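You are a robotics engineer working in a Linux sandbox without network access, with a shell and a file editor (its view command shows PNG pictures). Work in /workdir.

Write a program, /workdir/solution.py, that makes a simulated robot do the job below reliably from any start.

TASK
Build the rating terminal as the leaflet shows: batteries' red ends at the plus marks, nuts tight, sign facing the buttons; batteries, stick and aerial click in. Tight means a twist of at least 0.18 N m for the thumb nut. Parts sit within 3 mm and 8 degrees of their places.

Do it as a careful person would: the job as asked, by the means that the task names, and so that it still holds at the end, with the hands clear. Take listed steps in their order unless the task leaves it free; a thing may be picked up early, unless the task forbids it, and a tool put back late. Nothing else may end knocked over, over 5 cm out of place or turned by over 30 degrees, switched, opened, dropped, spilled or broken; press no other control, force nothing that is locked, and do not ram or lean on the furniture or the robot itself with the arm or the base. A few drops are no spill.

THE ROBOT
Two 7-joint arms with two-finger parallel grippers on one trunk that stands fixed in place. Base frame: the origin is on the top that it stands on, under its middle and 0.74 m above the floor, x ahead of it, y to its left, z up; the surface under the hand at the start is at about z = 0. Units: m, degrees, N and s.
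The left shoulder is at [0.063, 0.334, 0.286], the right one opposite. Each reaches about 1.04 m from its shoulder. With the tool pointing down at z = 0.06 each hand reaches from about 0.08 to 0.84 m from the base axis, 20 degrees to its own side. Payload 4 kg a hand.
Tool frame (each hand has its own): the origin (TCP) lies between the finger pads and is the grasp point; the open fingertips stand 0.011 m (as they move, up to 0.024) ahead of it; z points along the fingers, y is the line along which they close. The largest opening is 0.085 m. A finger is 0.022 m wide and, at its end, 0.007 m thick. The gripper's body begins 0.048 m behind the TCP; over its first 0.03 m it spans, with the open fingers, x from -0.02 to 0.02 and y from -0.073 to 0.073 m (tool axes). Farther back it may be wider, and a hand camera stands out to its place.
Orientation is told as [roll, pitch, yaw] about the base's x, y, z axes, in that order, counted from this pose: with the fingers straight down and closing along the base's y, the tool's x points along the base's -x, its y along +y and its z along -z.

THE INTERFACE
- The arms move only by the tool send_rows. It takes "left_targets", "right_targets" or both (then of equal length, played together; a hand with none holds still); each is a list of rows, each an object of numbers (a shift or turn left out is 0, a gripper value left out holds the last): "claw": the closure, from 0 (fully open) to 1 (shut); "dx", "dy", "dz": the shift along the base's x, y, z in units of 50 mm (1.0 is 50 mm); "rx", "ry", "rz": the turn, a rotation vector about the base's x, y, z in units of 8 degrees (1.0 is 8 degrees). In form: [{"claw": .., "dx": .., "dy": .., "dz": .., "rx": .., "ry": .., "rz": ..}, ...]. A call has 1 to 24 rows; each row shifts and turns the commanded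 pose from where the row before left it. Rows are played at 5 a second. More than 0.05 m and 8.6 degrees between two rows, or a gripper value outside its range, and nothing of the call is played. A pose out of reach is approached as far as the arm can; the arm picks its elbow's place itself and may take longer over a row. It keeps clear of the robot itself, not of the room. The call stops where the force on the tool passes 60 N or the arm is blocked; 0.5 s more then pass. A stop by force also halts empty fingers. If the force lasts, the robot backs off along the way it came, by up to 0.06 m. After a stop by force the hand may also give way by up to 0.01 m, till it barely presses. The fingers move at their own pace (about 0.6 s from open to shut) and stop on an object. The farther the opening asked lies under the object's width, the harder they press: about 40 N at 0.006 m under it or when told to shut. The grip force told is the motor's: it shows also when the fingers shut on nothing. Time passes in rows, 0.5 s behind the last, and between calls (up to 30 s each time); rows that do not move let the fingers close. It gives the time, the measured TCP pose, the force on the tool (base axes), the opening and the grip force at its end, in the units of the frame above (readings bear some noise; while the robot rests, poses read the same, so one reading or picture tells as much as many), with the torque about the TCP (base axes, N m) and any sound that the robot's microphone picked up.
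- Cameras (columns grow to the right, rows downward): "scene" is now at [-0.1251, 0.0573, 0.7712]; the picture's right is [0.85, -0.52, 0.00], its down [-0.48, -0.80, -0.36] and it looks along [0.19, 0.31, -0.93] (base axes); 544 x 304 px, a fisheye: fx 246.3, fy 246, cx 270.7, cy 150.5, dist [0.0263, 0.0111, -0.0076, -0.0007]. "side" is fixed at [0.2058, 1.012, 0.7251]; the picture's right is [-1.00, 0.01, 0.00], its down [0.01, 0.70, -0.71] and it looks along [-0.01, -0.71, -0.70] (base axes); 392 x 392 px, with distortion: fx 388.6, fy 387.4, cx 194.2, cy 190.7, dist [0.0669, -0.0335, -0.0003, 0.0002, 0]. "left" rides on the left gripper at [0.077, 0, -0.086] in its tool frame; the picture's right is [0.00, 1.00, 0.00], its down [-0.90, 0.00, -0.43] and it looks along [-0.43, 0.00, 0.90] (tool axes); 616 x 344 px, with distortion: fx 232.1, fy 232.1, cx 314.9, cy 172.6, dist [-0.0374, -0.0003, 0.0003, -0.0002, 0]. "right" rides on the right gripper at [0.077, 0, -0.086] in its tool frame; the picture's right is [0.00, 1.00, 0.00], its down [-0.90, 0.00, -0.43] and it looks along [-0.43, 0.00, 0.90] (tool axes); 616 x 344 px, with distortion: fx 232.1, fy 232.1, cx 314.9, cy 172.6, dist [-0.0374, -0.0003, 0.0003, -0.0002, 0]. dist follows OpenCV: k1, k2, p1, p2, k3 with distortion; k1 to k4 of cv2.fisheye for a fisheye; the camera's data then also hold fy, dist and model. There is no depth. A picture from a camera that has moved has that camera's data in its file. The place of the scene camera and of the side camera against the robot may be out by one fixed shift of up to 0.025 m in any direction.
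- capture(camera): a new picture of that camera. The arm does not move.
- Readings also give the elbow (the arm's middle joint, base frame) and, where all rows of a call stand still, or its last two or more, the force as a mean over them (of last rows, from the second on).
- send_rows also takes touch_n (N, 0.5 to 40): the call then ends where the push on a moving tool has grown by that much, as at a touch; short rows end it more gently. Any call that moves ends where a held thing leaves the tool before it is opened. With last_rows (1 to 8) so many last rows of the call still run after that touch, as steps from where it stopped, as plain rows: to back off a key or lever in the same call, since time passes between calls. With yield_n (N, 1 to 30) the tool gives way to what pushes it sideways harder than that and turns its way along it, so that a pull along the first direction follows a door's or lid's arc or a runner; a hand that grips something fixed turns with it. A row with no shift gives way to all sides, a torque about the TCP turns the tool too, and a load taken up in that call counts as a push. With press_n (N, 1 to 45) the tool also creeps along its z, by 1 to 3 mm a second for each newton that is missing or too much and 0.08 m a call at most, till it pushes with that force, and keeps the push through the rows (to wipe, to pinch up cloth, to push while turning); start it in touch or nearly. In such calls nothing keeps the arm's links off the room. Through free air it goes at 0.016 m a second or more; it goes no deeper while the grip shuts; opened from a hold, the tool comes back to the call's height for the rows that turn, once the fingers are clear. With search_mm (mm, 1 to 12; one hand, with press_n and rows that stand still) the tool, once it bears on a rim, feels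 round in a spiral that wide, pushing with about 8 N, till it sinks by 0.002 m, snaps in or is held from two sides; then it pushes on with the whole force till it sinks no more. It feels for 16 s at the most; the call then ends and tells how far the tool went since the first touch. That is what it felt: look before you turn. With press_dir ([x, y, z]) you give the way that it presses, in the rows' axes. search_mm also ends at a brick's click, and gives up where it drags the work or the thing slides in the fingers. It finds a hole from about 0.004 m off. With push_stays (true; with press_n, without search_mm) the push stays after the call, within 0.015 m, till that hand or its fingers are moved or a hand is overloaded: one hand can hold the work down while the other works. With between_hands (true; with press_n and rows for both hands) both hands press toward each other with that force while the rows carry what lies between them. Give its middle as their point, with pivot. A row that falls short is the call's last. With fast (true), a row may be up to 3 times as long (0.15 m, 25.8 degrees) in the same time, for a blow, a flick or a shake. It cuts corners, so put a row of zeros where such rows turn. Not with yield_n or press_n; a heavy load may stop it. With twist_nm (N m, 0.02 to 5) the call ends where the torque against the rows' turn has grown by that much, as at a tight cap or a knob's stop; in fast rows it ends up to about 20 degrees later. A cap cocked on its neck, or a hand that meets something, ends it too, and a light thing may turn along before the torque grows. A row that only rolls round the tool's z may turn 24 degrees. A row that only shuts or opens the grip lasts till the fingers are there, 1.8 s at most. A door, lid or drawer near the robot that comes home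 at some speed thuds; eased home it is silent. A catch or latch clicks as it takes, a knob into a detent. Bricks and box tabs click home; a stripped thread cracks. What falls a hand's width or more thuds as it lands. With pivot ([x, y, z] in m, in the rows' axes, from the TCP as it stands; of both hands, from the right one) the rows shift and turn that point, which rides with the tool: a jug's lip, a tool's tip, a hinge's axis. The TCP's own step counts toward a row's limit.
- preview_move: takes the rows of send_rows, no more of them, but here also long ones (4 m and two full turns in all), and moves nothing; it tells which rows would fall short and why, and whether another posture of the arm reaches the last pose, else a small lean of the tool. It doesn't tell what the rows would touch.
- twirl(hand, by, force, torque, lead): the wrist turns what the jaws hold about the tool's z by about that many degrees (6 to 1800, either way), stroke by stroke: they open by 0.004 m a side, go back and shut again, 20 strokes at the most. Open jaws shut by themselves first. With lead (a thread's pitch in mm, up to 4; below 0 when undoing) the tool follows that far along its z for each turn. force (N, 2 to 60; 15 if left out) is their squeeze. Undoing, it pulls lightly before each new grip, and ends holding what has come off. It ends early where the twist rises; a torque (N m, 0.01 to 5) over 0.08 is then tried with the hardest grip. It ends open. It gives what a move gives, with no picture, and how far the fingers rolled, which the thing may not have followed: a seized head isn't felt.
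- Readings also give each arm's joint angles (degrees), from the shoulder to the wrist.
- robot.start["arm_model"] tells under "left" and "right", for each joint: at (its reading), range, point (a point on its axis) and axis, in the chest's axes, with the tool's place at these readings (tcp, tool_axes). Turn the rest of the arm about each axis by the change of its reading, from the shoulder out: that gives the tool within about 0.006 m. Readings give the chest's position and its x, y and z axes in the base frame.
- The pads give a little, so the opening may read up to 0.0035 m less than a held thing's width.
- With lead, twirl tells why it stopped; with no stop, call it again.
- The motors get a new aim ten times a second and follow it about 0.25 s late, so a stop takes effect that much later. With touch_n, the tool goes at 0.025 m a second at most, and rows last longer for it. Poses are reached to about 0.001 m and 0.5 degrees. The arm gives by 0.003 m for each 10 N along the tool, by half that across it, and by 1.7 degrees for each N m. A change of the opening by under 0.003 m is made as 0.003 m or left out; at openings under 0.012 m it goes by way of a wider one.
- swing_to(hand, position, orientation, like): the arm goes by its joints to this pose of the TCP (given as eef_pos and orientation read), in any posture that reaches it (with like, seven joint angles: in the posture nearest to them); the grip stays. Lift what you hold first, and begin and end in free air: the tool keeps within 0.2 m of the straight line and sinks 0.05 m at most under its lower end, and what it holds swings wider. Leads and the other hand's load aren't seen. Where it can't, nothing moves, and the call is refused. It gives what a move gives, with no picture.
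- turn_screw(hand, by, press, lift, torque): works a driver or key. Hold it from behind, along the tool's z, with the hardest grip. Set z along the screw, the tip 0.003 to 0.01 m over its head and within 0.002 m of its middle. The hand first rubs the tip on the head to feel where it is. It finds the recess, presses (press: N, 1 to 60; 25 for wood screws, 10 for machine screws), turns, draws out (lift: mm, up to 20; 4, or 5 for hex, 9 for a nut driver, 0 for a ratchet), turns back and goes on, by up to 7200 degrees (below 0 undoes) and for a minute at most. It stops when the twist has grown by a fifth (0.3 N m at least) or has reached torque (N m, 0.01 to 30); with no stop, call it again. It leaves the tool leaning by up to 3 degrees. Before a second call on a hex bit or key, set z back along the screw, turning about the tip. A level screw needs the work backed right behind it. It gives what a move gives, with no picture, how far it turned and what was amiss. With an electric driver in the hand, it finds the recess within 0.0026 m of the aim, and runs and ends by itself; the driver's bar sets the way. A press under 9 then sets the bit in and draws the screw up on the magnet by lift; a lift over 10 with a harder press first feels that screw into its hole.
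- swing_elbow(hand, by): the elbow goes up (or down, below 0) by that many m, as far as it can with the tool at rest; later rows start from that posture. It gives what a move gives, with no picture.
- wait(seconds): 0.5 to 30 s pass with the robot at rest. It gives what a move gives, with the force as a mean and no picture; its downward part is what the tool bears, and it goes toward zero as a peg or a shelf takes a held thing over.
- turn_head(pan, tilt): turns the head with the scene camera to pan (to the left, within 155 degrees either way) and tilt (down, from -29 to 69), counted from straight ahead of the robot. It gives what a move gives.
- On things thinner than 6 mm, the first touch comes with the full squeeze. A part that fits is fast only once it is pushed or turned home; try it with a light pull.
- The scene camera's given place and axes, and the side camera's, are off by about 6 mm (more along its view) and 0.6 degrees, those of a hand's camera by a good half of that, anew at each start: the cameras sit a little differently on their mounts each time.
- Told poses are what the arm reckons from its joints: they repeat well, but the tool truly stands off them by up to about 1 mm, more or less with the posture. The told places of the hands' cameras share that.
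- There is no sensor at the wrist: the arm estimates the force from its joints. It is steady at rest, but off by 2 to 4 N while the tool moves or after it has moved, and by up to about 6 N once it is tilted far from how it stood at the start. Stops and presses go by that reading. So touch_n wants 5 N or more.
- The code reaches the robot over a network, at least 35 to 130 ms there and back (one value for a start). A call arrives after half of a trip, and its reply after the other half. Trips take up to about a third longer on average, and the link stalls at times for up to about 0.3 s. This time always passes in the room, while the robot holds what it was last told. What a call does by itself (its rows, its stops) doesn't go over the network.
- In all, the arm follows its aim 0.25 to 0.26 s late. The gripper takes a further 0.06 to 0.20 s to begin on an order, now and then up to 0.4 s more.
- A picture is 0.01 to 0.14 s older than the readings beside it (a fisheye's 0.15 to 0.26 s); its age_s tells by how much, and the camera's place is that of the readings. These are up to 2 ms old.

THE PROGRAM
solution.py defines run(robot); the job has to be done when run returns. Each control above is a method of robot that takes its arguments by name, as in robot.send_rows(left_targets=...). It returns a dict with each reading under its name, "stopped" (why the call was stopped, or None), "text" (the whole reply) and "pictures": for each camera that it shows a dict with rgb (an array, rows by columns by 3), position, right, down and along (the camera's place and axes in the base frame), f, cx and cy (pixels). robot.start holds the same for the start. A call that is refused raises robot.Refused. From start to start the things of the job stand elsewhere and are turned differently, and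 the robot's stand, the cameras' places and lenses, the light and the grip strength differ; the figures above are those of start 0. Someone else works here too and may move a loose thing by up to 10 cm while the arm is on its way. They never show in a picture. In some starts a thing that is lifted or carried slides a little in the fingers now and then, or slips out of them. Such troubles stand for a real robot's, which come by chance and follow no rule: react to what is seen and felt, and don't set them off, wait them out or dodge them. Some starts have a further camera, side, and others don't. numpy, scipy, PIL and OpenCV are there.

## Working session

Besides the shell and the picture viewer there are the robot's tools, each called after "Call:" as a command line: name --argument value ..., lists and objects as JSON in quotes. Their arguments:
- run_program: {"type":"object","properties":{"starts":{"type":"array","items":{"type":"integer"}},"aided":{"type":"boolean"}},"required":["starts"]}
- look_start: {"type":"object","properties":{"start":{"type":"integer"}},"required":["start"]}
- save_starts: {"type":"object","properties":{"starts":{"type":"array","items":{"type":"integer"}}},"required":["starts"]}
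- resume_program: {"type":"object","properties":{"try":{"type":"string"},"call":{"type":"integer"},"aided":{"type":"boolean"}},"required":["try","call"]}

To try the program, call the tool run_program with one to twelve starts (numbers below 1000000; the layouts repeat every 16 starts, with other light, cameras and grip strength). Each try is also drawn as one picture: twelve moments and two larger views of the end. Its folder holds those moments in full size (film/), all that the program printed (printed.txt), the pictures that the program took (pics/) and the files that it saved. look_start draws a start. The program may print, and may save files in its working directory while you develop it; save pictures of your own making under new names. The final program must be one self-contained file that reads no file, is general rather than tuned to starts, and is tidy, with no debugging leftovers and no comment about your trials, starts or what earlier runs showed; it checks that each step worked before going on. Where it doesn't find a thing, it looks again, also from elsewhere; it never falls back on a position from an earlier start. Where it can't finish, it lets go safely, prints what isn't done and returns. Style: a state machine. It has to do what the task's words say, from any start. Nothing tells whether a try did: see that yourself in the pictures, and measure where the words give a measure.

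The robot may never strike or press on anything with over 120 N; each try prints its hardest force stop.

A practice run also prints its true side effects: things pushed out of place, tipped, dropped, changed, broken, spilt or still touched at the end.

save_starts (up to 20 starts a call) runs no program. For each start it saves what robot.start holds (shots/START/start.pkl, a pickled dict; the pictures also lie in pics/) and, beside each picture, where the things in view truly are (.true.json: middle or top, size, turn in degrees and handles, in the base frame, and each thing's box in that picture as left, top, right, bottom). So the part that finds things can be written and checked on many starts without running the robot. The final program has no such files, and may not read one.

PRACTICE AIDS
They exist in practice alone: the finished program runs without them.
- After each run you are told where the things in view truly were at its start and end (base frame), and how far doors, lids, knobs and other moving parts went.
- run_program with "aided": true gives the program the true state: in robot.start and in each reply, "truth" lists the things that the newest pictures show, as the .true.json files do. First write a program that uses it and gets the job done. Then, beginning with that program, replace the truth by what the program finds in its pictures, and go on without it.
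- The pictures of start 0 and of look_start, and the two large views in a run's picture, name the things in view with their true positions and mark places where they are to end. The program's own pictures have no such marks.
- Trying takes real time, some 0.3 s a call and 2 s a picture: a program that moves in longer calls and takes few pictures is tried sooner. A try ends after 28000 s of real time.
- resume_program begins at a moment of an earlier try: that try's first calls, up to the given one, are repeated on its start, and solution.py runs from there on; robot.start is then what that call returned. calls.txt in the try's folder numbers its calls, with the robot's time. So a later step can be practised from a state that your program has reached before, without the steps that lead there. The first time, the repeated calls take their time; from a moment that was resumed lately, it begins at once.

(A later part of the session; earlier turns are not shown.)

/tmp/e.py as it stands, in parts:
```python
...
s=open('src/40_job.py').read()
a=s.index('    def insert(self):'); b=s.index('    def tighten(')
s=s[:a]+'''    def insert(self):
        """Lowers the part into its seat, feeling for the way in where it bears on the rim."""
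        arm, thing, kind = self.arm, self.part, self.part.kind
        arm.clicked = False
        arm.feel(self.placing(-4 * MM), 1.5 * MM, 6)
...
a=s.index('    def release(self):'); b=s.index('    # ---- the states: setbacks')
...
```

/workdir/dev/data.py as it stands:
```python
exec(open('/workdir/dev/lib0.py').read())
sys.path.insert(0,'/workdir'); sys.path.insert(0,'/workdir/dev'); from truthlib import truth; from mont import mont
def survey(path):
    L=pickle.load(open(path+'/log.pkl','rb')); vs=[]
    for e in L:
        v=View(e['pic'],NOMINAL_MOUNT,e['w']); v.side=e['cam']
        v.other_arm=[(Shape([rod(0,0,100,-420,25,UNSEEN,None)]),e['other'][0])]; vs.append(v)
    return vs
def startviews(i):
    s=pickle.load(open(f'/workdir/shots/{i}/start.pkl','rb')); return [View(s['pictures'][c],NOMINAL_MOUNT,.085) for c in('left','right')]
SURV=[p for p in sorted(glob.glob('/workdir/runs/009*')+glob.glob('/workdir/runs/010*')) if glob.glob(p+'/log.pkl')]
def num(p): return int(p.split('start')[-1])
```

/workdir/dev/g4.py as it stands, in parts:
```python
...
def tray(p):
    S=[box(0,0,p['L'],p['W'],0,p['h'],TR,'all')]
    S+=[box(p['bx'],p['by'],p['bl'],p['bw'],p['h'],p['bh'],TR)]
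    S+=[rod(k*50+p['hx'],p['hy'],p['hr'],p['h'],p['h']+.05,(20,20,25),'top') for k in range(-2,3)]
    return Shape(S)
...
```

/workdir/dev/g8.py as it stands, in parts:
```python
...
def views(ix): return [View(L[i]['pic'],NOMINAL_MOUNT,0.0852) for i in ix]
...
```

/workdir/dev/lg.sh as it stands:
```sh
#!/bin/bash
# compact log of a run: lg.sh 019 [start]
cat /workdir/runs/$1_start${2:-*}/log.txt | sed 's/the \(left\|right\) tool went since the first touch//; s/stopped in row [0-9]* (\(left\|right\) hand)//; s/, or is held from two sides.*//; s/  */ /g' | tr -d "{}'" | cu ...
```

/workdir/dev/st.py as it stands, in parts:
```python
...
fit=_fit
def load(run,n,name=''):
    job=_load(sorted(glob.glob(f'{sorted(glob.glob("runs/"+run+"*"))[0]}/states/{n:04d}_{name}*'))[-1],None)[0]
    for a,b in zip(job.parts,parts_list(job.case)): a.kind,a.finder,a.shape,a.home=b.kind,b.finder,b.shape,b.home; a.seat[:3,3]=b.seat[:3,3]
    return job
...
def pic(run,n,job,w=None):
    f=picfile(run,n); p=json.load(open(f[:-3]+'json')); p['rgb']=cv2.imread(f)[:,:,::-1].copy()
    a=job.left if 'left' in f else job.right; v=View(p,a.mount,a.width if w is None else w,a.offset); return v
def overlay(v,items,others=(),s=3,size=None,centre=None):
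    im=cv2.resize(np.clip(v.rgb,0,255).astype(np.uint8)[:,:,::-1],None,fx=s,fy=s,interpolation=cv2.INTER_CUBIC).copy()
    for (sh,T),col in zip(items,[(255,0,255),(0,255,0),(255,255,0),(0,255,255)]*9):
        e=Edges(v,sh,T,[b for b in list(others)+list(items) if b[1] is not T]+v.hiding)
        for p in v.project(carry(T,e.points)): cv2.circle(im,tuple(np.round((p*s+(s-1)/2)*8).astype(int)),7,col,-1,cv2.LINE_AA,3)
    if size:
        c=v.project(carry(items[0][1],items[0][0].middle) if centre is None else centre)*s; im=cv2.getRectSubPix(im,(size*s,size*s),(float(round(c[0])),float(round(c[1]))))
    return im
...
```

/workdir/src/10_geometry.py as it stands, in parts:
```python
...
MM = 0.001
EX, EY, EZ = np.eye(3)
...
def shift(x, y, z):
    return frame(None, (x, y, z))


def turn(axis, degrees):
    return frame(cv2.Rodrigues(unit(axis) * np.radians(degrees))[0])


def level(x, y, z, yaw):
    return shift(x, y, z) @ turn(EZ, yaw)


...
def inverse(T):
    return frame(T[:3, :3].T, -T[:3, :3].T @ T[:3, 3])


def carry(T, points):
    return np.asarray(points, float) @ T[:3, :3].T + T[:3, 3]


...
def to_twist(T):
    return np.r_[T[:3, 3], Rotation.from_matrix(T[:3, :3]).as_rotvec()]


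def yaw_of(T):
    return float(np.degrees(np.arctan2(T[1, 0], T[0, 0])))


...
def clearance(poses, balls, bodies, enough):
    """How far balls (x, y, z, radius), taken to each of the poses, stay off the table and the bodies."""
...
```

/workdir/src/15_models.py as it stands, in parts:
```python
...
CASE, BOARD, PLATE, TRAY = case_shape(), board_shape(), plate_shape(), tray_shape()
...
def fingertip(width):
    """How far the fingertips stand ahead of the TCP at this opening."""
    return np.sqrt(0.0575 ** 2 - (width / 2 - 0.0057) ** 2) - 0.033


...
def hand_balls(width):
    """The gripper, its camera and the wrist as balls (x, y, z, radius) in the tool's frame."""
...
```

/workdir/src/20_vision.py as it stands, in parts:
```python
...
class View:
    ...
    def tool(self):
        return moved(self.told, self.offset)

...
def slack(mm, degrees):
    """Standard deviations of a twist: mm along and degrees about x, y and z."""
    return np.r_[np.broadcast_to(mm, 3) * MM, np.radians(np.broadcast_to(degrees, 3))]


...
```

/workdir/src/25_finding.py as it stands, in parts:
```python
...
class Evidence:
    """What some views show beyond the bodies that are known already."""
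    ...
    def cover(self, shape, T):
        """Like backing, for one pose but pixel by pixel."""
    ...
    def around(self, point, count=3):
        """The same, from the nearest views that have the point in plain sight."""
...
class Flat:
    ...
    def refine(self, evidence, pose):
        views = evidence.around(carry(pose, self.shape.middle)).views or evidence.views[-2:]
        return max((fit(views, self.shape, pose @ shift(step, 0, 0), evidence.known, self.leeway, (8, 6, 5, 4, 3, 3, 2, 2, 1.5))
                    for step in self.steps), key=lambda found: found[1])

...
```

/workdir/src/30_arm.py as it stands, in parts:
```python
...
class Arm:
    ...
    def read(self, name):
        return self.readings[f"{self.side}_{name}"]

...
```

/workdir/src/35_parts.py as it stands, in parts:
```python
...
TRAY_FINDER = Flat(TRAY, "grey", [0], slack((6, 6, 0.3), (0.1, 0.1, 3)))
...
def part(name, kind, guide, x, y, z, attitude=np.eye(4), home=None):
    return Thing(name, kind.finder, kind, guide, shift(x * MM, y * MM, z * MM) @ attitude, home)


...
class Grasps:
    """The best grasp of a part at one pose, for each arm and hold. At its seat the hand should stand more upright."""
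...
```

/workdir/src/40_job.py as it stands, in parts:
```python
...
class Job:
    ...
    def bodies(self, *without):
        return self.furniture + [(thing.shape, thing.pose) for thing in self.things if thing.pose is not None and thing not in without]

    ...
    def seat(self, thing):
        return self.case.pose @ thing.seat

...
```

View /tmp/a.png

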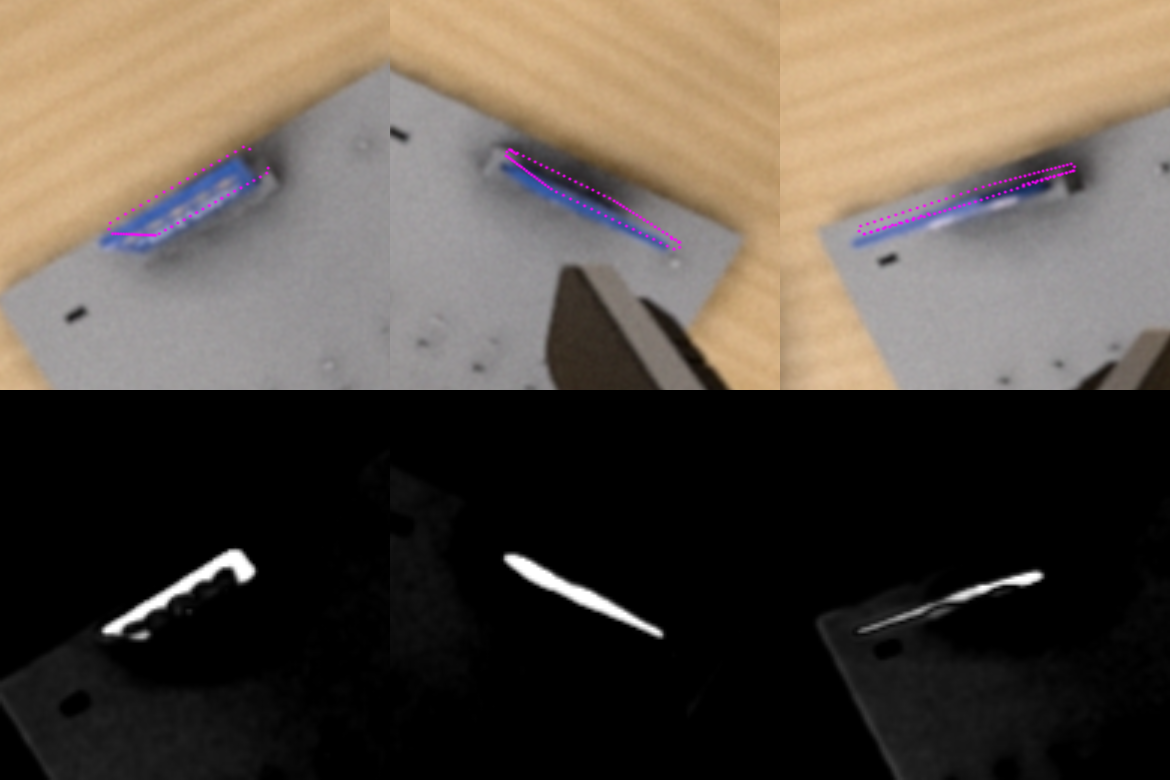

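```bash
cd /workdir; cat > /tmp/a.py <<'E'
exec(open('/workdir/dev/st.py').read())
job=load('030_start1',388,'choose'); s=job.parts[8]
src=Grasps(s.kind,s.pose,job.arms,job.bodies(s),0,False); t=src.tools[0,src.least[job.right][0].argmin()]; print(src.least[job.right][0].min(),t[:3,3])
print([(x.name,round(clearance([t],hand_balls(.04),[(x.shape,x.pose)],.02),4)) for x in job.things if x.pose is not None],[clearance([t],hand_balls(.04),[b],.02) for b in job.furniture],job.right_end,job.leaflet[:3,3],yaw_of(job.leaflet))
for i in range(1,9):
    job=load(f'030_start{i}',int(os.path.basename(sorted(glob.glob(f'runs/030_start{i}/states/*choose*'))[0])[:4]),'choose')
    tr=[t for f in glob.glob(f'shots/{i}/pics/*true.json') for t in (lambda j:j if isinstance(j,list) else j['things'])(json.load(open(f))) if 'sign' in t['name']][0]
    c=np.array(tr.get('centre',tr.get('middle')))
    print(i,job.right_end,None if job.leaflet is None else (job.leaflet[:2,3],round(yaw_of(job.leaflet))),None if job.tray.pose is None else (carry(job.tray.pose,(0,.087,.05))-c)*1e3,[t.name for t in job.things if t.pose is None])
E
python /tmp/a.py
```

```text
0.00013816836615782637 [ 0.22 -0.02  0.04]
[('tray', -0.0052), ('case', 0.0181), ('battery', 0.0181), ('battery', 0.0181), ('battery', 0.0181), ('switch board', 0.0181), ('red button', 0.0181), ('orange button', 0.0181), ('yellow button', 0.0181), ('teal button', 0.0181), ('green button', 0.0043), ('face plate', 0.0181), ('thumb nut', 0.0181), ('thumb nut', 0.0181), ('memory stick', 0.0181), ('aerial', 0.0181)] [0.018080077903982087, 0.018080077903982087, 0.018080077903982087] -0.5319999999999998 [0.47 0.29 0.  ] -84.00000000027603
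1 -0.5319999999999998 (array([0.47, 0.29]), -84) [-172.77    6.43   -0.07] ['sign']
2 -0.6479999999999999 (array([0.49, 0.26]), -90) [ 2.45 -2.06 -0.1 ] []
3 -0.44799999999999973 (array([0.51, 0.39]), -81) [ 3.17 -0.8  -0.17] []
4 -0.5359999999999998 (array([0.5 , 0.17]), -102) [ 2.78  0.1  -0.22] []
5 -0.5879999999999999 (array([0.47, 0.25]), -87) [-8.94  1.28  0.04] ['sign']
6 -0.728 (array([0.47, 0.07]), -93) None ['tray', 'sign']
7 -0.5599999999999998 (array([0.5 , 0.32]), -81) [9.6  0.67 0.06] ['sign']
8 -0.6399999999999999 (array([0.5 , 0.18]), -90) [ 2.63  0.51 -0.13] []
```

```bash
cd /workdir; cat >> dev/st.py <<'E'
def state(run,name,k=0): return load(run,int(os.path.basename(sorted(glob.glob(f'{sorted(glob.glob("runs/"+run+"*"))[0]}/states/*{name}*'))[k])[:4]),name)
exec(open('/workdir/dev/data.py').read().split('def truth')[0].split('\n',99)[0]) if 0 else None
def true_things(i):
    out=[]
    for f in sorted(glob.glob(f'/workdir/shots/{i%16}/pics/*true.json')):
        j=json.load(open(f))
        for t in (j if isinstance(j,list) else j['things']):
            if not any(u['name']==t['name'] and u['centre']==t['centre'] for u in out): out.append(t)
    return out
def true_tray(i):
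    t=[t for t in true_things(i) if 'sign' in t['name']][0]; return level(*t['centre'][:2],0,t['yaw'])@shift(0,-.087,0)
E
cat > /tmp/a.py <<'E'
exec(open('/workdir/dev/st.py').read())
rows=[]
for i in (1,5,6,7):
    job=state(f'030_start{i}','choose'); T=true_tray(i)
    ev=Evidence(job.views,job.furniture).around(carry(T,TRAY.middle))
    print(i,[ (round(q,2),np.round((P-T)[:2,3]*1e3,1)) for P,q in (TRAY_FINDER.refine(ev,T),TRAY_FINDER.refine(ev,T@turn(EZ,180)))], None if job.tray.pose is None else TRAY_FINDER.refine(ev,job.tray.pose)[1])
    rows.append(np.hstack([overlay(v,[(TRAY,T)],s=2,size=300) for v in ev.views]))
cv2.imwrite('/tmp/a.png',np.vstack(rows[:3]))
E
python /tmp/a.py
```

```text
1 [(np.float64(0.54), array([1.2, 0.1])), (np.float64(0.46), array([ 1.1, -1.2]))] 0.47398247447974295
5 [(np.float64(0.67), array([1.8, 1.6])), (np.float64(0.45), array([1.8, 1.6]))] 0.29777450690624196
6 [(np.float64(0.64), array([3.9, 0.3])), (np.float64(0.44), array([ 3.8, -0.4]))] None
7 [(np.float64(0.75), array([ 2.9, -0.7])), (np.float64(0.55), array([ 2.9, -0.6]))] 0.7507246093143014
```

View /tmp/a.png

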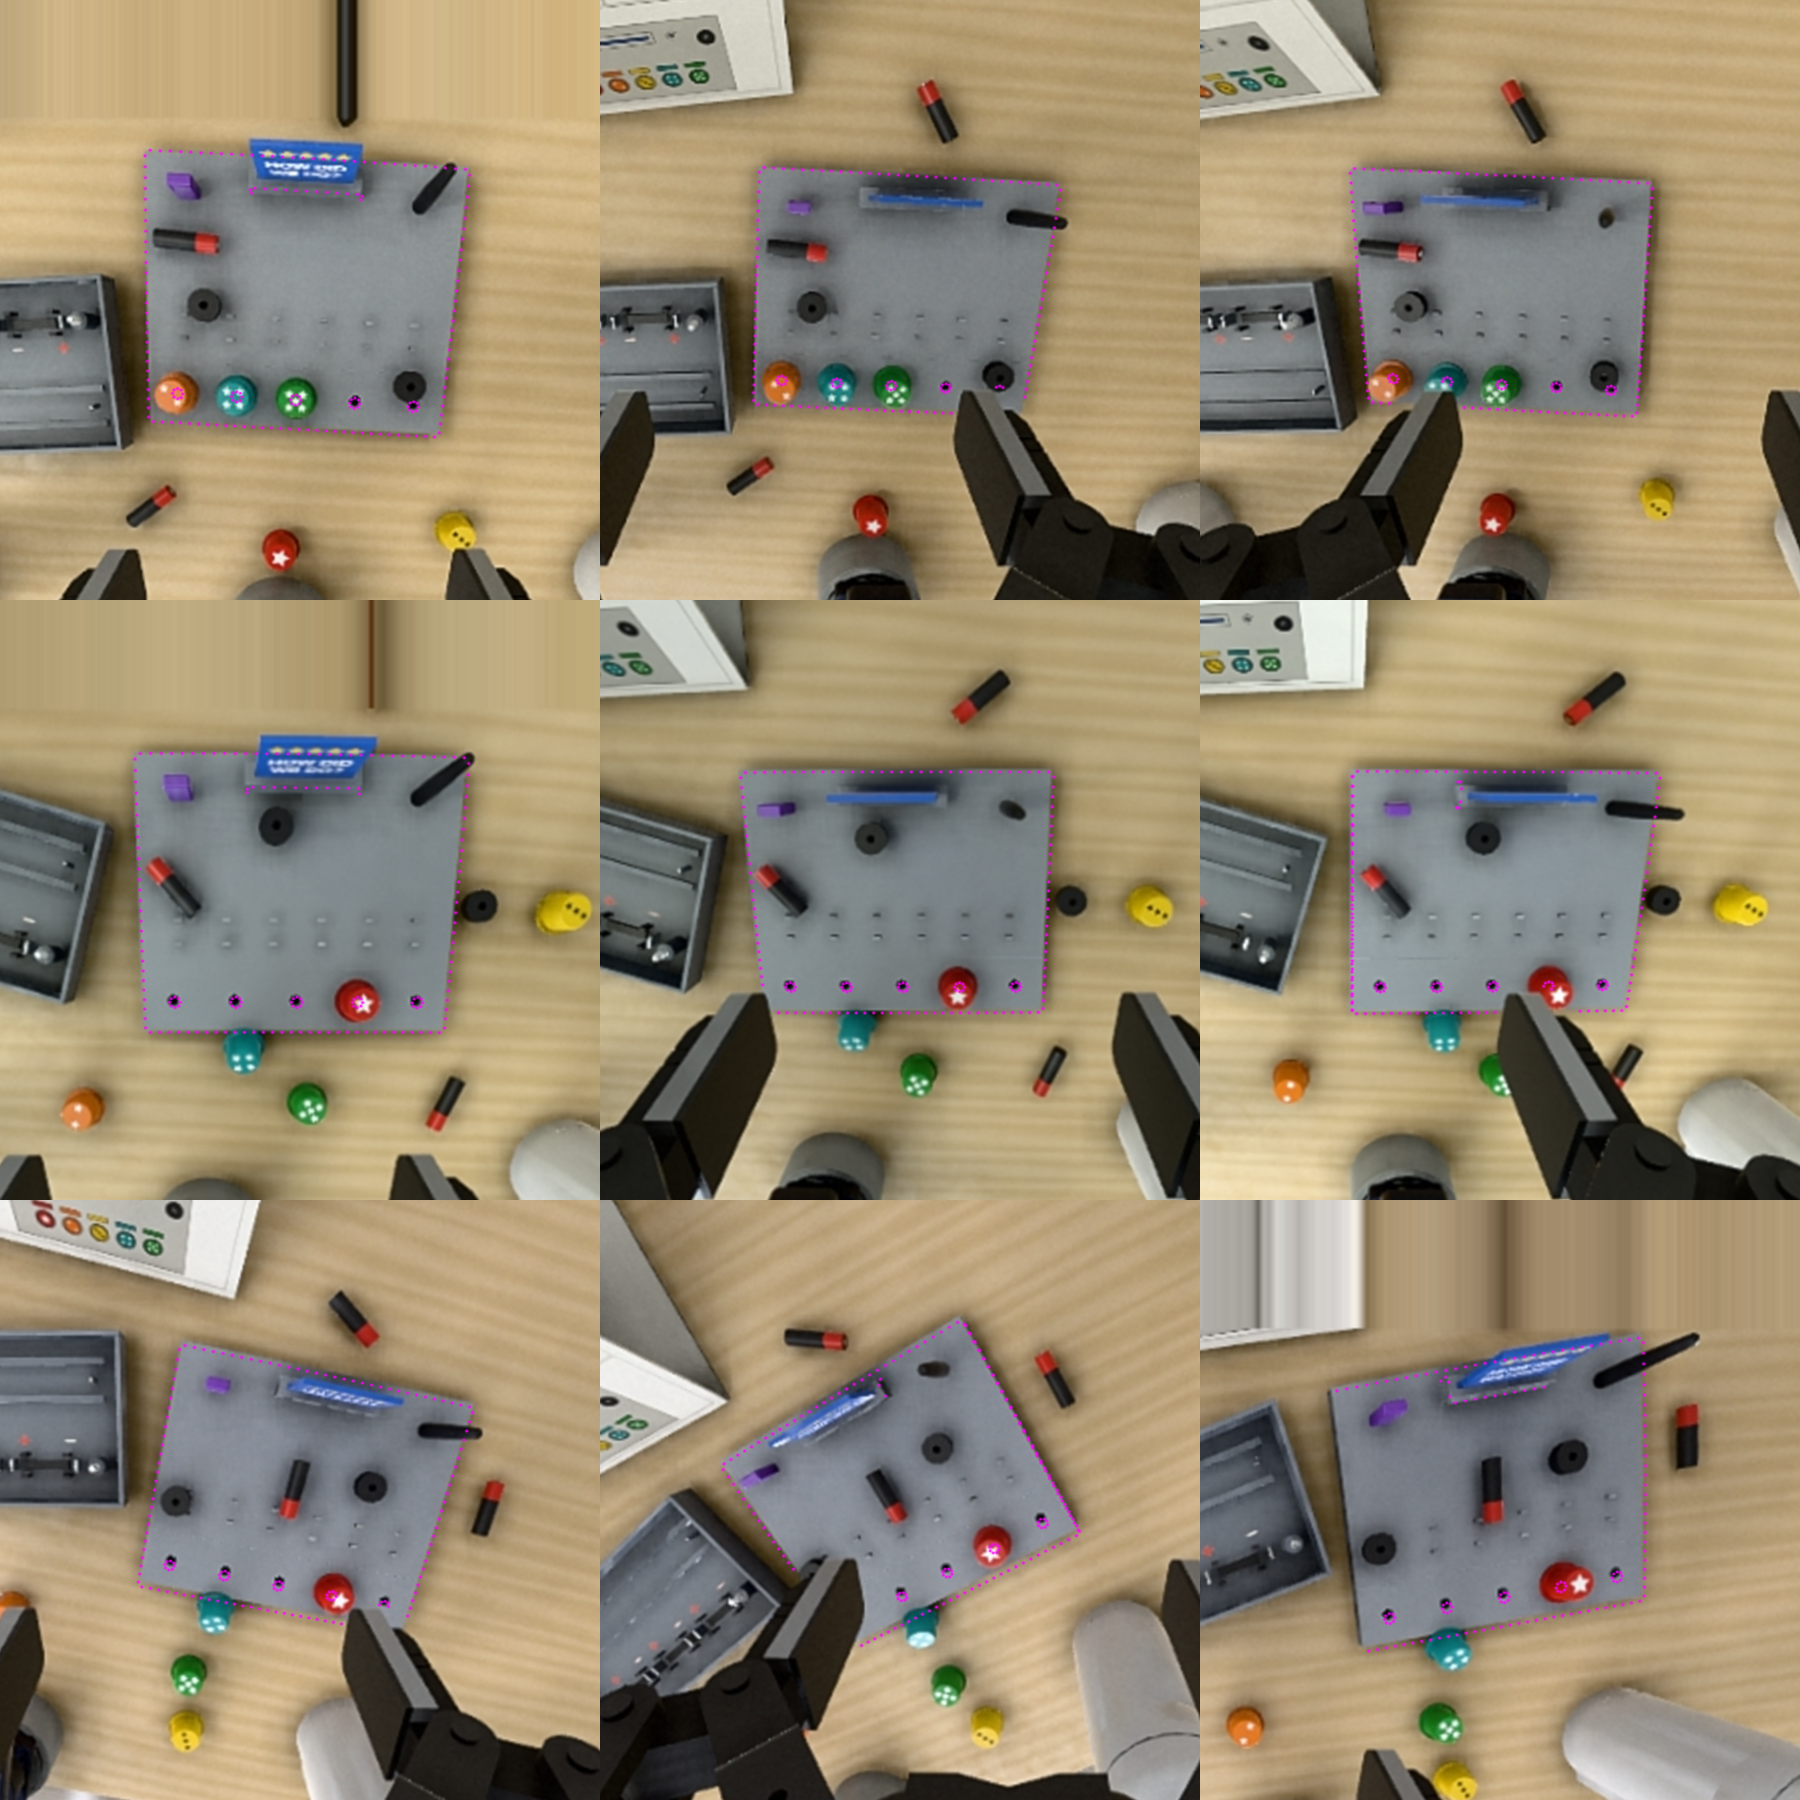

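```bash
cd /workdir; W=150 dev/lg.sh 030 2 | sed -n '128,152p;232,240p' | grep -v -E "swing|wait"; echo; W=150 dev/lg.sh 030 5 | sed -n '128,190p' | grep -v -E "swing|wait"
```

```text
[249 t=338.2] approach red button 
[258 t=350.1] pick [169.27 -79.75 14.61] tip0 | one-star button [-0.3 1.8 0.4] t0 
 move right seat cost 0.4 tilt 0,0 open 40,40 [ 0.49 41.01 -5.4 ]
 #264 356.7 r 1  z 37.1 F [-0.1, -0.5, 1.1] w 0.0277 41.9
 fit#265 held q=0.80 d [0.5 0.2 0. ] [-0.5 -0.1 0. ]
 fit#268 held q=0.95 d [-0. -0.1 -0. ] [ 0.3 -0.5 -0. ]
 fit#271 held q=0.80 d [-0.1 0. -0.1] [ 0.1 -0.1 0. ]
 fit#271 guide q=0.93 d [-0.3 0.2 -0.1] [-0.1 -0. 0.1]
 fit#273 held q=0.86 d [-0.2 -0.1 -0.1] [ 0. 0.2 -0. ]
 fit#273 guide q=0.94 d [ 0.3 0.1 -0.1] [-0.1 0.1 -0. ]
[274 t=364.9] insert short 9.9
 #275 366.7 r 10 touch_n: 6 z 59.5 F [-0.1, -0.8, 0.6] w 0.0277 42.0 : TOUCH
 #276 384.2 r 3 press_n: 10, search_mm: 4 z 53.6 F [-1.6, -1.5, 8.7] w 0.0277 41.9 : [0.0056, -0.0071, 0.0]
 !! SETBACK the red button did not go in
[277 t=385.0] recover 
 fit#280 held q=0.84 d [-0. 0.1 0.3] [ 0.3 -0. 0. ]
 fit#283 held q=0.87 d [-0.1 -0. 0.1] [ 0.5 -0.1 0. ]
 fit#283 guide q=0.65 d [-0.3 -5. 0. ] [ 0. -0. 1.9]
 fit#286 held q=0.73 d [-0.2 -0.1 -0.5] [ 0.1 -0.3 0. ]
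 fit#286 guide q=0.66 d [-0.1 -0. -0. ] [-0. -0. -0.]
[287 t=393.9] insert short 10.0
 #288 395.6 r 10 touch_n: 6 z 60.7 F [-0.4, -0.3, -0.1] w 0.0277 41.2 : TOUCH
 #289 401.7 r 3 press_n: 10, search_mm: 4 z 53.5 F [-0.8, 0.4, 0.9] w 0.0277 41.5 : [0.0038, -0.0005, -0.007] : it sank and bears again
[289 t=401.7] release short 0.7
 fit#421 seat q=0.67 d [-0. 0.3 0.2] [-0.4 0. 0. ]
 fit#421 guide q=0.54 d [-0. -0. -0.1] [ 0. -0. -0.]
 fit#421 seat q=0.72 d [ 0.4 0.5 -0.4] [-0.8 -0.3 0. ]
 cpu 19
[421 t=534.4] seek orange button 
 !! SETBACK the orange button was not found
[427 t=553.2] recover 
[427 t=553.2] seek orange button 

[255 t=334.2] pick [121.5 106.73 14.69] tip0 | two-star button [-0.5 -0.7 0.3] t0 
 move right seat cost 0.0 tilt 0,0 open 40,40 [ 0.58 51.99 -2.78]
 #261 343.5 r 1  z 36.7 F [0.8, -0.4, -0.3] w 0.0 22.2
 !! SETBACK the orange button is not in the hand
[262 t=343.5] recover 
[265 t=347.4] seek orange button 
[271 t=352.9] approach orange button 
[280 t=360.8] pick [ 34.98 109.85 14.92] tip27 | two-star button [ 1. -1.8 0.1] t25 
 move right seat cost 1.2 tilt 12,15 open 40,40 [ 0.51 31.22 -52.28]
 #286 367.6 r 1  z 38.9 F [-0.1, 0.4, 3.8] w 0.0289 32.9
 fit#287 held q=0.54 d [-1.6 -0.4 -0.1] [-0.1 -0.1 0.6]
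 fit#290 held q=0.80 d [0.2 0.1 0.5] [-0.2 0.2 -0.4]
 fit#295 held q=0.51 d [-0.2 -0.5 -0.8] [-0.4 -0.4 0.5]
 fit#295 guide q=0.79 d [ 0.6 0.3 -0. ] [-0. -0. 0.1]
 fit#297 held q=0.48 d [ 0. -0.1 0. ] [-0.4 -0.2 -0.3]
 fit#297 guide q=0.80 d [-0.6 0.4 -0. ] [-0. -0. 0.]
[298 t=379.0] insert short 10.2
 #299 380.6 r 10 touch_n: 6 z 64.3 F [1.0, -1.4, 2.1] w 0.0289 33.1 : TOUCH
 #300 392.8 r 3 press_n: 10, search_mm: 4 z 58.7 F [1.6, -1.0, 0.7] w 0.0277 32.8 : [-0.0012, -0.0076, -0.0055] : it sank and bears again
 !! SETBACK the orange button did not go in
[300 t=392.8] recover 
 fit#303 held q=0.42 d [ 0. -0.2 -0.4] [0.1 0.1 0.4]
 fit#306 held q=0.66 d [ 0.1 -0.2 -0.1] [-0.1 -0. 0.3]
 fit#306 guide q=0.68 d [-0.2 -0.3 -0. ] [-0. 0.1 0.1]
 fit#308 held q=0.65 d [-0.3 0.1 -0.6] [0.2 0.1 0. ]
 fit#308 guide q=0.70 d [ 0.1 -0. -0.1] [-0.1 0.1 -0. ]
[309 t=400.7] insert short 10.2
 #310 402.3 r 10 touch_n: 6 z 63.0 F [0.9, -1.1, 0.1] w 0.0277 32.6 : TOUCH
 #311 419.4 r 3 press_n: 10, search_mm: 4 z 57.4 F [-5.2, 2.2, 6.5] w 0.0277 32.8 : [-0.004, -0.0044, -0.0056]
 !! SETBACK the orange button did not go in
[312 t=420.2] recover 
 fit#315 held q=0.59 d [ 0.3 -0.3 0.2] [0. 0.2 0.7]
 fit#319 held q=0.62 d [-0.1 0. -0.1] [-0.2 -0.1 -0.3]
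 fit#319 guide q=0.64 d [ 1. -0.1 -0.1] [-0. 0.1 0. ]
 fit#321 held q=0.57 d [ 0. -0.2 -0.1] [-0.1 -0. 0.2]
 fit#321 guide q=0.72 d [-0.2 -0.1 -0. ] [-0. 0.2 0. ]
[322 t=431.9] insert short 9.1
 #323 433.5 r 10 touch_n: 6 z 62.0 F [0.9, -1.8, 0.9] w 0.0277 33.2 : TOUCH
 #324 450.4 r 3 press_n: 10, search_mm: 4 z 57.0 F [0.5, -1.8, 0.7] w 0.0273 33.5 : [-0.0079, -0.0033, -0.0049] : it sank and bears again
 !! SETBACK the orange button did not go in
[324 t=450.4] recover 
 fit#327 held q=0.56 d [-0.4 -0.5 -1.4] [-0.3 -0.1 0.7]
[329 t=457.1] set_down 
 fit#330 held q=0.58 d [0. 0.3 0.7] [-0.1 0. -0.8]
 #332 461.6 r 13 touch_n: 6 z 38.8 F [0.5, -0.1, 0.0] w 0.0273 32.6 : TOUCH
[334 t=463.7] approach orange button 
[363 t=499.5] pick [157.24 206.97 14.38] tip27 | two-star button [-0.2 0. 0.6] t25 
 move right seat cost 2.5 tilt 27,0 open 40,40 [ 0.58 52.06 -17.51]
 #369 510.2 r 1  z 35.2 F [1.5, -0.8, 0.1] w 0.0281 32.8
 fit#370 held q=0.94 d [1.4 0. 0. ] [-0.1 -0.2 0. ]
```

```bash
cd /workdir; cat > /tmp/a.py <<'E'
exec(open('/workdir/dev/st.py').read())
ims=[]
for run,n0,ns in(('030_start5',298,(287,290,295,297)),('030_start5',322,(306,308,319,321))):
    job=load(run,n0,'insert')
    for n in ns:
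        v=pic(run,n,job); sh=job.part.shape; pinch=v.tool@shift(0,0,fingertip(v.width)-6*MM)
        T,q=fit([v],sh,v.tool@job.held,job.bodies(job.part),slack((3,1,3),(10,12,10)),(8,6,5,4,4,3,3,2,2,1.5),pinch); d=to_twist(inverse(pinch)@T@inverse(v.tool@job.held)@pinch); print(n,round(q,2),d[:3]*1e3,np.degrees(d[3:]))
        ims.append(overlay(v,[(sh,v.tool@job.held)],s=4,size=110))
cv2.imwrite('/tmp/a.png',np.vstack([np.hstack(ims[:4]),np.hstack(ims[4:])]))
E
python /tmp/a.py; W=150 dev/lg.sh 030 5 | sed -n '228,262p;285,325p' | grep -v -E "swing|wait|recover"
```

```text
287 0.52 [0.73 0.08 0.3 ] [ -3.09 -11.51  -1.32]
290 0.92 [-1.43  0.48 -1.17] [ 9.01 21.41 -3.28]
295 0.49 [ 0.37 -0.12 -0.17] [-1.6  -9.61  0.53]
297 0.61 [ 0.35  0.02 -0.08] [-5.15 -8.49 -1.75]
306 0.6 [ 0.84 -0.55 -0.09] [  3.69 -10.52   5.26]
308 0.62 [ 1.02 -0.83 -0.17] [  2.84 -12.09   6.71]
319 0.62 [ 0.41 -0.14 -0.02] [-0.6  -3.28  0.97]
321 0.61 [ 0.68 -0.58 -0.44] [  3.2  -10.16   5.3 ]
 move left seat cost 1.1 tilt 12,15 open 40,40 [ 0.38 39.52 -25.46]
 #447 596.5 l 1  z 36.9 F [2.2, 0.5, 0.4] w 0.0277 32.8
 fit#448 held q=0.83 d [ 0. 0. -0.] [ 0.3 -0.6 -0.3]
 fit#451 held q=0.97 d [-0. 0.1 0.1] [ 0.1 -1.6 -0. ]
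 fit#454 held q=0.63 d [0. 0. 0.1] [-0. -0.4 0.1]
 fit#454 guide q=0.84 d [ 0.3 -0.2 -0. ] [ 0. 0.1 -0.2]
 fit#456 held q=0.65 d [-0. 0. 0.] [-0.1 -0.2 0.1]
 fit#456 guide q=0.83 d [-0.5 0.1 -0. ] [ 0. 0.1 -0. ]
[457 t=605.4] insert short 10.1
 #458 608.1 l 10 touch_n: 6 z 55.6 F [0.6, -0.7, 0.5] w 0.0277 32.5 : TOUCH
[458 t=608.1] release short -0.1
 fit#461 guide q=0.75 d [ 0.4 -0.5 -0. ] [-0. 0.1 0.1]
 fit#461 seat q=0.38 d [-0.7 -0. 0.3] [ 0.1 -0.9 0. ]
 fit#470 guide q=0.69 d [ 0.1 0.4 -0. ] [-0. 0. 0.2]
 fit#470 seat q=0.48 d [-0.6 0.6 -1.6] [-0.6 -0.7 -0. ]
 !! SETBACK the teal button is not in its place
 cpu 5
[470 t=620.6] approach teal button 
 fit#482 guide q=0.79 d [-1.1 0.5 -0.2] [ 0. -0.1 -0.3]
 fit#482 seat q=0.75 d [ 0.4 -0.1 -1.9] [-0.6 -1. 0. ]
[482 t=638.6] approach green button 
[494 t=655.0] pick [125.03 -87.58 15.22] tip0 | five-star button [ 1. -0.4 -0.2] t0 
 move left seat cost 0.0 tilt 0,0 open 40,40 [ 0.33 21.61 35.46]
 #500 661.0 l 1  z 38.1 F [0.8, -0.3, 1.1] w 0.0277 33.2
 fit#501 held q=0.62 d [0.6 0.1 0. ] [ 0.2 -0. 0. ]
 fit#504 held q=0.90 d [0.3 0. 0.7] [ 0.1 -0.4 0. ]
 fit#532 guide q=0.51 d [-0.2 0.1 0. ] [ 0. 0. -0.1]
 fit#532 seat q=0.63 d [-0.6 -0.6 0.9] [ 0.1 -0.4 0. ]
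 cpu 25
[532 t=718.0] seek teal button 
 !! SETBACK the teal button was not found
[538 t=728.9] seek teal button 
 !! SETBACK the teal button was not found
[578 t=770.8] seek teal button 
[614 t=810.5] approach teal button 
 !! SETBACK no grasp takes the teal button further
 cpu 4
[627 t=834.0] seek teal button 
[633 t=840.3] approach teal button 
 fit#667 guide q=0.69 d [-0.4 -0.2 -0. ] [-0. -0. -0.]
 fit#667 seat q=0.63 d [ 0. 0.6 -0.9] [-0.8 -0.1 0. ]
```

View /tmp/a.png

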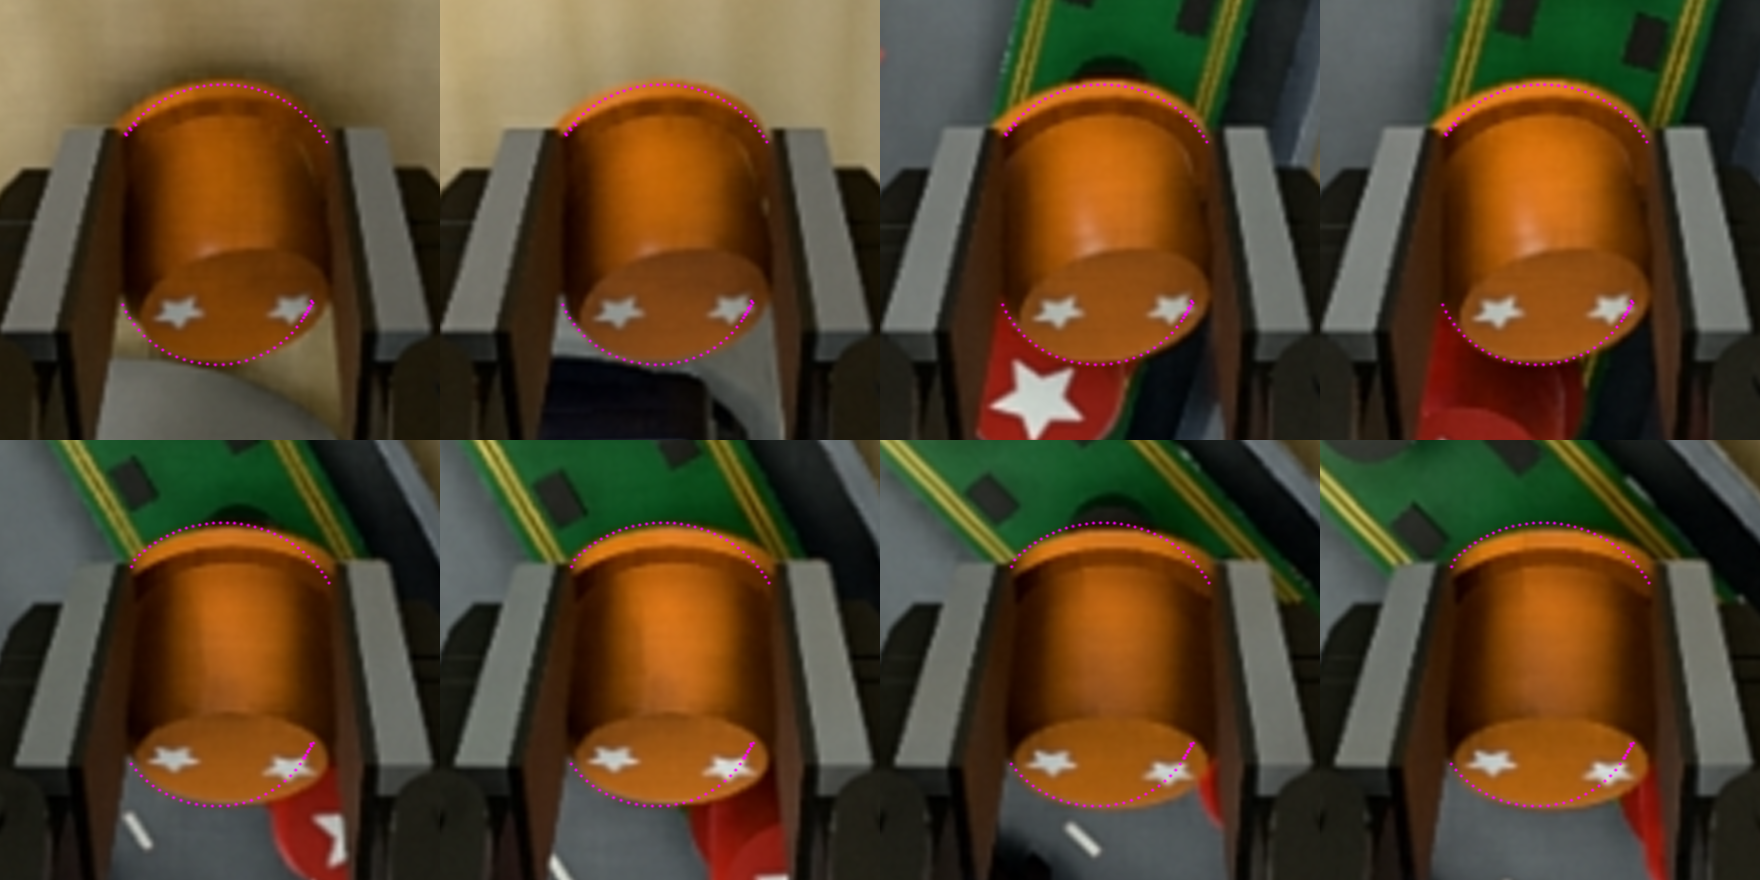

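```bash
cd /workdir; cat > /tmp/a.py <<'E'
exec(open('/workdir/dev/st.py').read())
ims=[]
job=load('030_start5',470,'recover'); t=job.part
for v in [pic('030_start5',461,job,.04)]+job.views:
    ims.append(overlay(v,[(t.shape,job.seat(t))],job.bodies(t),s=4,size=110)); print(Evidence([v],job.bodies(t)).cover(t.shape,job.seat(t)))
print(os.popen("ls runs/030_start2/states | grep -E '^04[0-3]'").read())
job=load('030_start2',427,'recover'); t=job.part
for v in job.views:
    ims.append(overlay(v,[(t.shape,job.seat(t))],job.bodies(t),s=4,size=110)); print(Evidence([v],job.bodies(t)).cover(t.shape,job.seat(t)))
job=load('030_start6',int(os.path.basename(sorted(glob.glob('runs/030_start6/states/*recover*'))[12])[:4]),'recover'); t=job.part; print(job.failed)
for v in job.views[-1:]:
    ims.append(overlay(v,[(t.shape,job.seat(t))],job.bodies(t),s=4,size=110)); print(Evidence([v],job.bodies(t)).cover(t.shape,job.seat(t)))
cv2.imwrite('/tmp/a.png',np.vstack([np.hstack(ims[:3]),np.hstack(ims[3:])]))
E
python /tmp/a.py; W=150 dev/lg.sh 030 2 | sed -n '216,234p' | grep -v -E "swing|wait|recover";  W=150 dev/lg.sh 030 6 | sed -n '194,228p' | grep -v -E "swing|wait|recover"
```

```text
(np.float64(-0.09585059036191418), np.float32(-161.31654))
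(np.float64(-0.15599409171513148), np.float32(-139.7707))
(np.float64(0.5899700769825647), np.float32(524.4834))
0401_align.pkl
0405_insert.pkl
0406_release.pkl
0409_choose.pkl
0409_inspect.pkl
0421_choose.pkl
0427_choose.pkl
0427_recover.pkl

(np.float64(-0.369573652374078), np.float32(-238.00543))
(np.float64(0.73354228561473), np.float32(468.73352))
the fingers met something on the way to the thumb nut
(np.float64(-0.7753028002652255), np.float32(-136.4533))
 fit#404 guide q=0.69 d [ 0.2 -0.3 -0. ] [-0. -0. 0.1]
[405 t=509.7] insert short 9.6
 #406 512.4 l 10 touch_n: 6 z 52.9 F [-2.7, 0.0, 1.9] w 0.0277 42.1 : TOUCH
[406 t=512.4] release short -0.3
 fit#409 guide q=0.53 d [-0.6 0.3 0.1] [ 0. -0. -0.]
 fit#409 seat q=0.69 d [0.3 0.8 0.1] [-0.7 0.4 0. ]
[409 t=515.3] inspect 
 fit#415 guide q=0.63 d [ 0. -0.6 -0. ] [ 0. 0. -0.2]
 fit#415 seat q=0.67 d [ 0.4 0.5 -0. ] [ 0.2 -0.3 -0. ]
 fit#415 guide q=0.63 d [-0.1 -0.1 0. ] [ 0. 0. -0.]
 fit#415 seat q=0.45 d [-0.1 0.9 0.8] [-0.2 0.2 -0. ]
 fit#421 guide q=0.59 d [-0. 0.2 -0.1] [ 0. 0. -0.]
 fit#421 seat q=0.53 d [ 0.5 0.9 -0.3] [-0.4 1.7 -0. ]
 fit#421 guide q=0.54 d [-0. 0.1 -0.1] [ 0. -0. -0.1]
 fit#421 seat q=0.63 d [-0.2 0.5 -1. ] [-0.1 -1.7 0. ]
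 fit#421 guide q=0.54 d [-0. -0. -0.1] [ 0. -0. 0.]
 fit#421 seat q=0.67 d [-0. 0.3 0.2] [-0.4 0. 0. ]
 fit#421 guide q=0.54 d [-0. -0. -0.1] [ 0. -0. -0.]
 fit#421 seat q=0.72 d [ 0.4 0.5 -0.4] [-0.8 -0.3 0. ]
 #412 567.8 l 1  z 38.7 F [0.3, 1.8, 2.6] w 0.0276 33.7
 fit#413 held q=0.35 d [-1.1 0. -0.1] [ 0. 0. -0.]
 fit#416 held q=0.62 d [ 0.6 -0.1 0.8] [ 0.1 -0.3 0. ]
 fit#419 held q=0.72 d [-0.6 -0. -1.3] [0.2 0.3 0. ]
 fit#419 guide q=0.74 d [ 1.7 -0.8 -0. ] [ 0. -0. -0.7]
 fit#421 held q=0.55 d [-0. 0.1 -0.1] [ 0.1 0.1 -0. ]
 fit#421 guide q=0.72 d [-0.9 0.1 0. ] [ 0. -0. 0.6]
[422 t=576.8] insert short 10.3
 #423 579.0 l 10 touch_n: 6 z 57.2 F [0.0, 1.0, 4.0] w 0.0276 33.9 : TOUCH
[423 t=579.0] release short 4.0
 fit#426 guide q=0.73 d [ 0.1 -0.1 0. ] [-0. -0. 0.1]
 fit#426 seat q=0.37 d [-0.3 1.3 0.4] [ 0.4 -0.5 -0. ]
 fit#434 guide q=0.85 d [-0.1 -0.1 -0.2] [ 0. -0. -0.2]
 fit#434 seat q=0.35 d [ 0.5 0.4 -1.6] [-0.3 0.7 -0. ]
 !! SETBACK the red button is not in its place
 cpu 4
[434 t=590.8] approach red button 
[448 t=603.7] pick [296.74 34.14 22.13] tip27 | one-star button [-0.7 -0.1 0.9] t180 
 move left seat cost 4.6 tilt 16,15 open 40,40 [ 0.54 60.98 -0.12]
 #454 613.2 l 1  z 48.3 F [2.5, 2.4, 4.4] w 0.0341 34.1
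 fit#455 held q=0.45 d [-3.9 0.2 -0.1] [-0. -0.1 -0.1]
 fit#458 held q=0.46 d [ 0. -0.2 0.1] [ 0.1 -0.9 0. ]
 fit#461 held q=0.43 d [-0.2 -0. -0.3] [-0.3 -0.5 0.3]
 fit#461 guide q=0.87 d [ 0.7 -0.5 -0.1] [-0.1 -0.1 0.1]
 fit#463 held q=0.46 d [-0.2 0.1 -0.5] [ 0.2 0.5 -0.3]
 fit#463 guide q=0.85 d [-0. 0. -0.1] [-0. -0. -0.1]
[464 t=623.9] insert short 10.2
 #465 625.2 l 10 touch_n: 6 z 68.2 F [1.2, 2.6, 2.8] w 0.0335 33.4 : TOUCH
 #466 642.4 l 3 press_n: 10, search_mm: 4 z 64.6 F [0.5, 0.5, 9.5] w 0.0333 34.1 : [0.0096, -0.0011, -0.0034]
 !! SETBACK the red button did not go in
```

View /tmp/a.png

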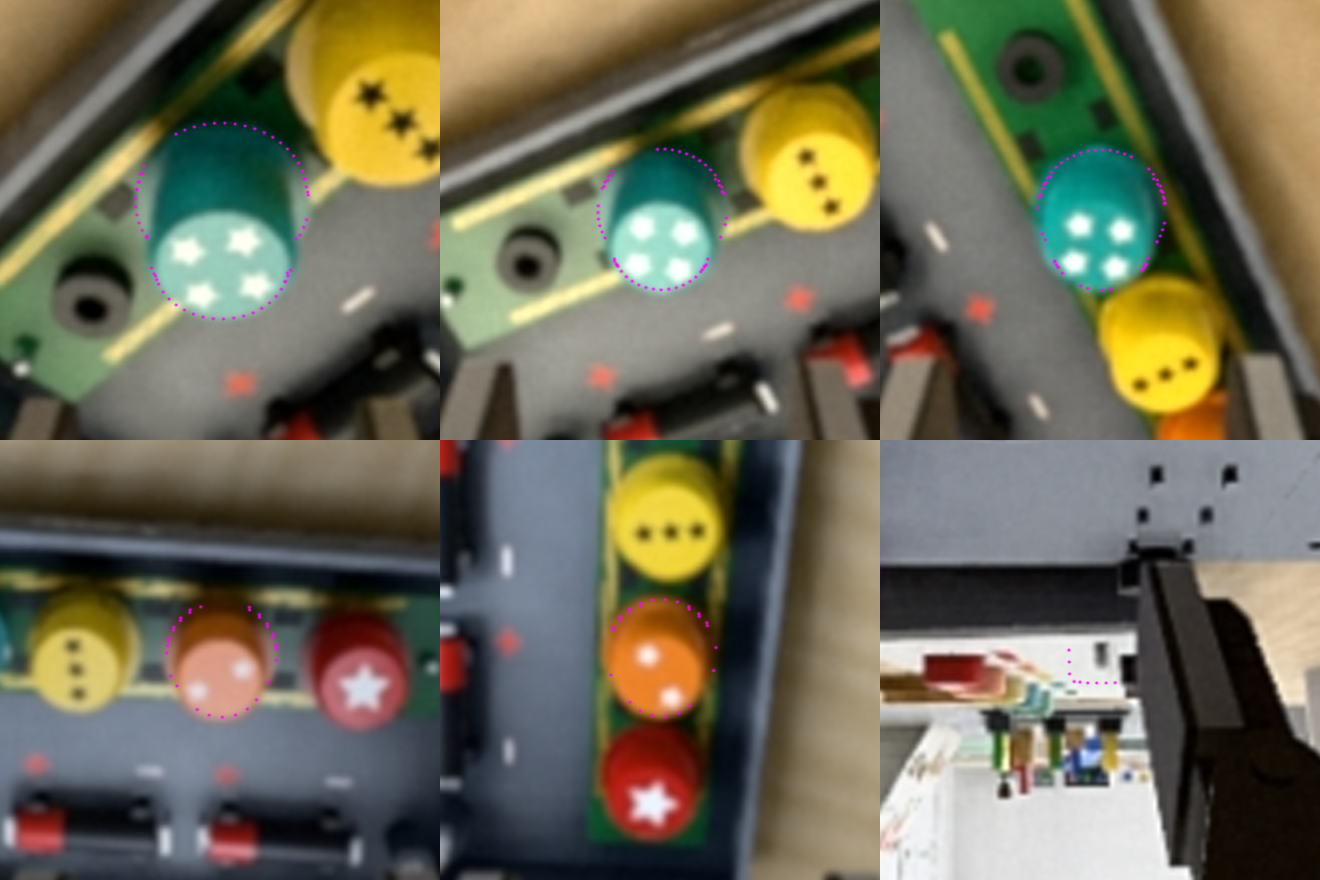

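```bash
cd /workdir; W=150 dev/lg.sh 030 6 | sed -n '88,94p;190,194p' | grep -v -E "swing|wait|recover"; cat > /tmp/a.py <<'E'
exec(open('/workdir/dev/st.py').read())
ims=[]
for f in sorted(glob.glob('runs/030_start6/states/*pick*')):
    n=int(os.path.basename(f)[:4])
    if 395<n<500:
        job=load('030_start6',n,'pick'); t=job.part; print(n,t.name)
        for v in job.views: ims.append(overlay(v,[(t.shape,t.pose)],job.bodies(t),s=4,size=90))
cv2.imwrite('/tmp/a.png',np.hstack(ims[:5]))
E
python /tmp/a.py
```

```text
 move left seat cost 0.5 tilt 17,0 open 26,26 [ 0.35 21.31 -27.07]
 #183 281.2 l 7 touch_n: 9 z 37.9 F [3.1, 1.6, 3.5] w 0.0255 0.2 : TOUCH
 !! SETBACK the fingers met something on the way to the battery
[184 t=282.6] approach battery 
[191 t=287.9] pick [ 295.15 -221.03 6.79] tip90 | battery [ 4.8 4. 12.2] t0 
 move left seat cost 0.4 tilt 0,0 open 26,26 [ 0.35 21.31 -27.07]
 fit#399 seat q=0.89 d [ 0.6 -0.3 -0.7] [ 0. -0. -0.3]
[399 t=555.5] approach red button 
[406 t=561.6] pick [ 215.55 -272.9 16.25] tip0 | one-star button [-0.5 -0.1 3.8] t0 
 move left seat cost 0.0 tilt 0,0 open 40,40 [ 0.45 36.29 0.02]
 #412 567.8 l 1  z 38.7 F [0.3, 1.8, 2.6] w 0.0276 33.7
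406 red button
448 red button
```

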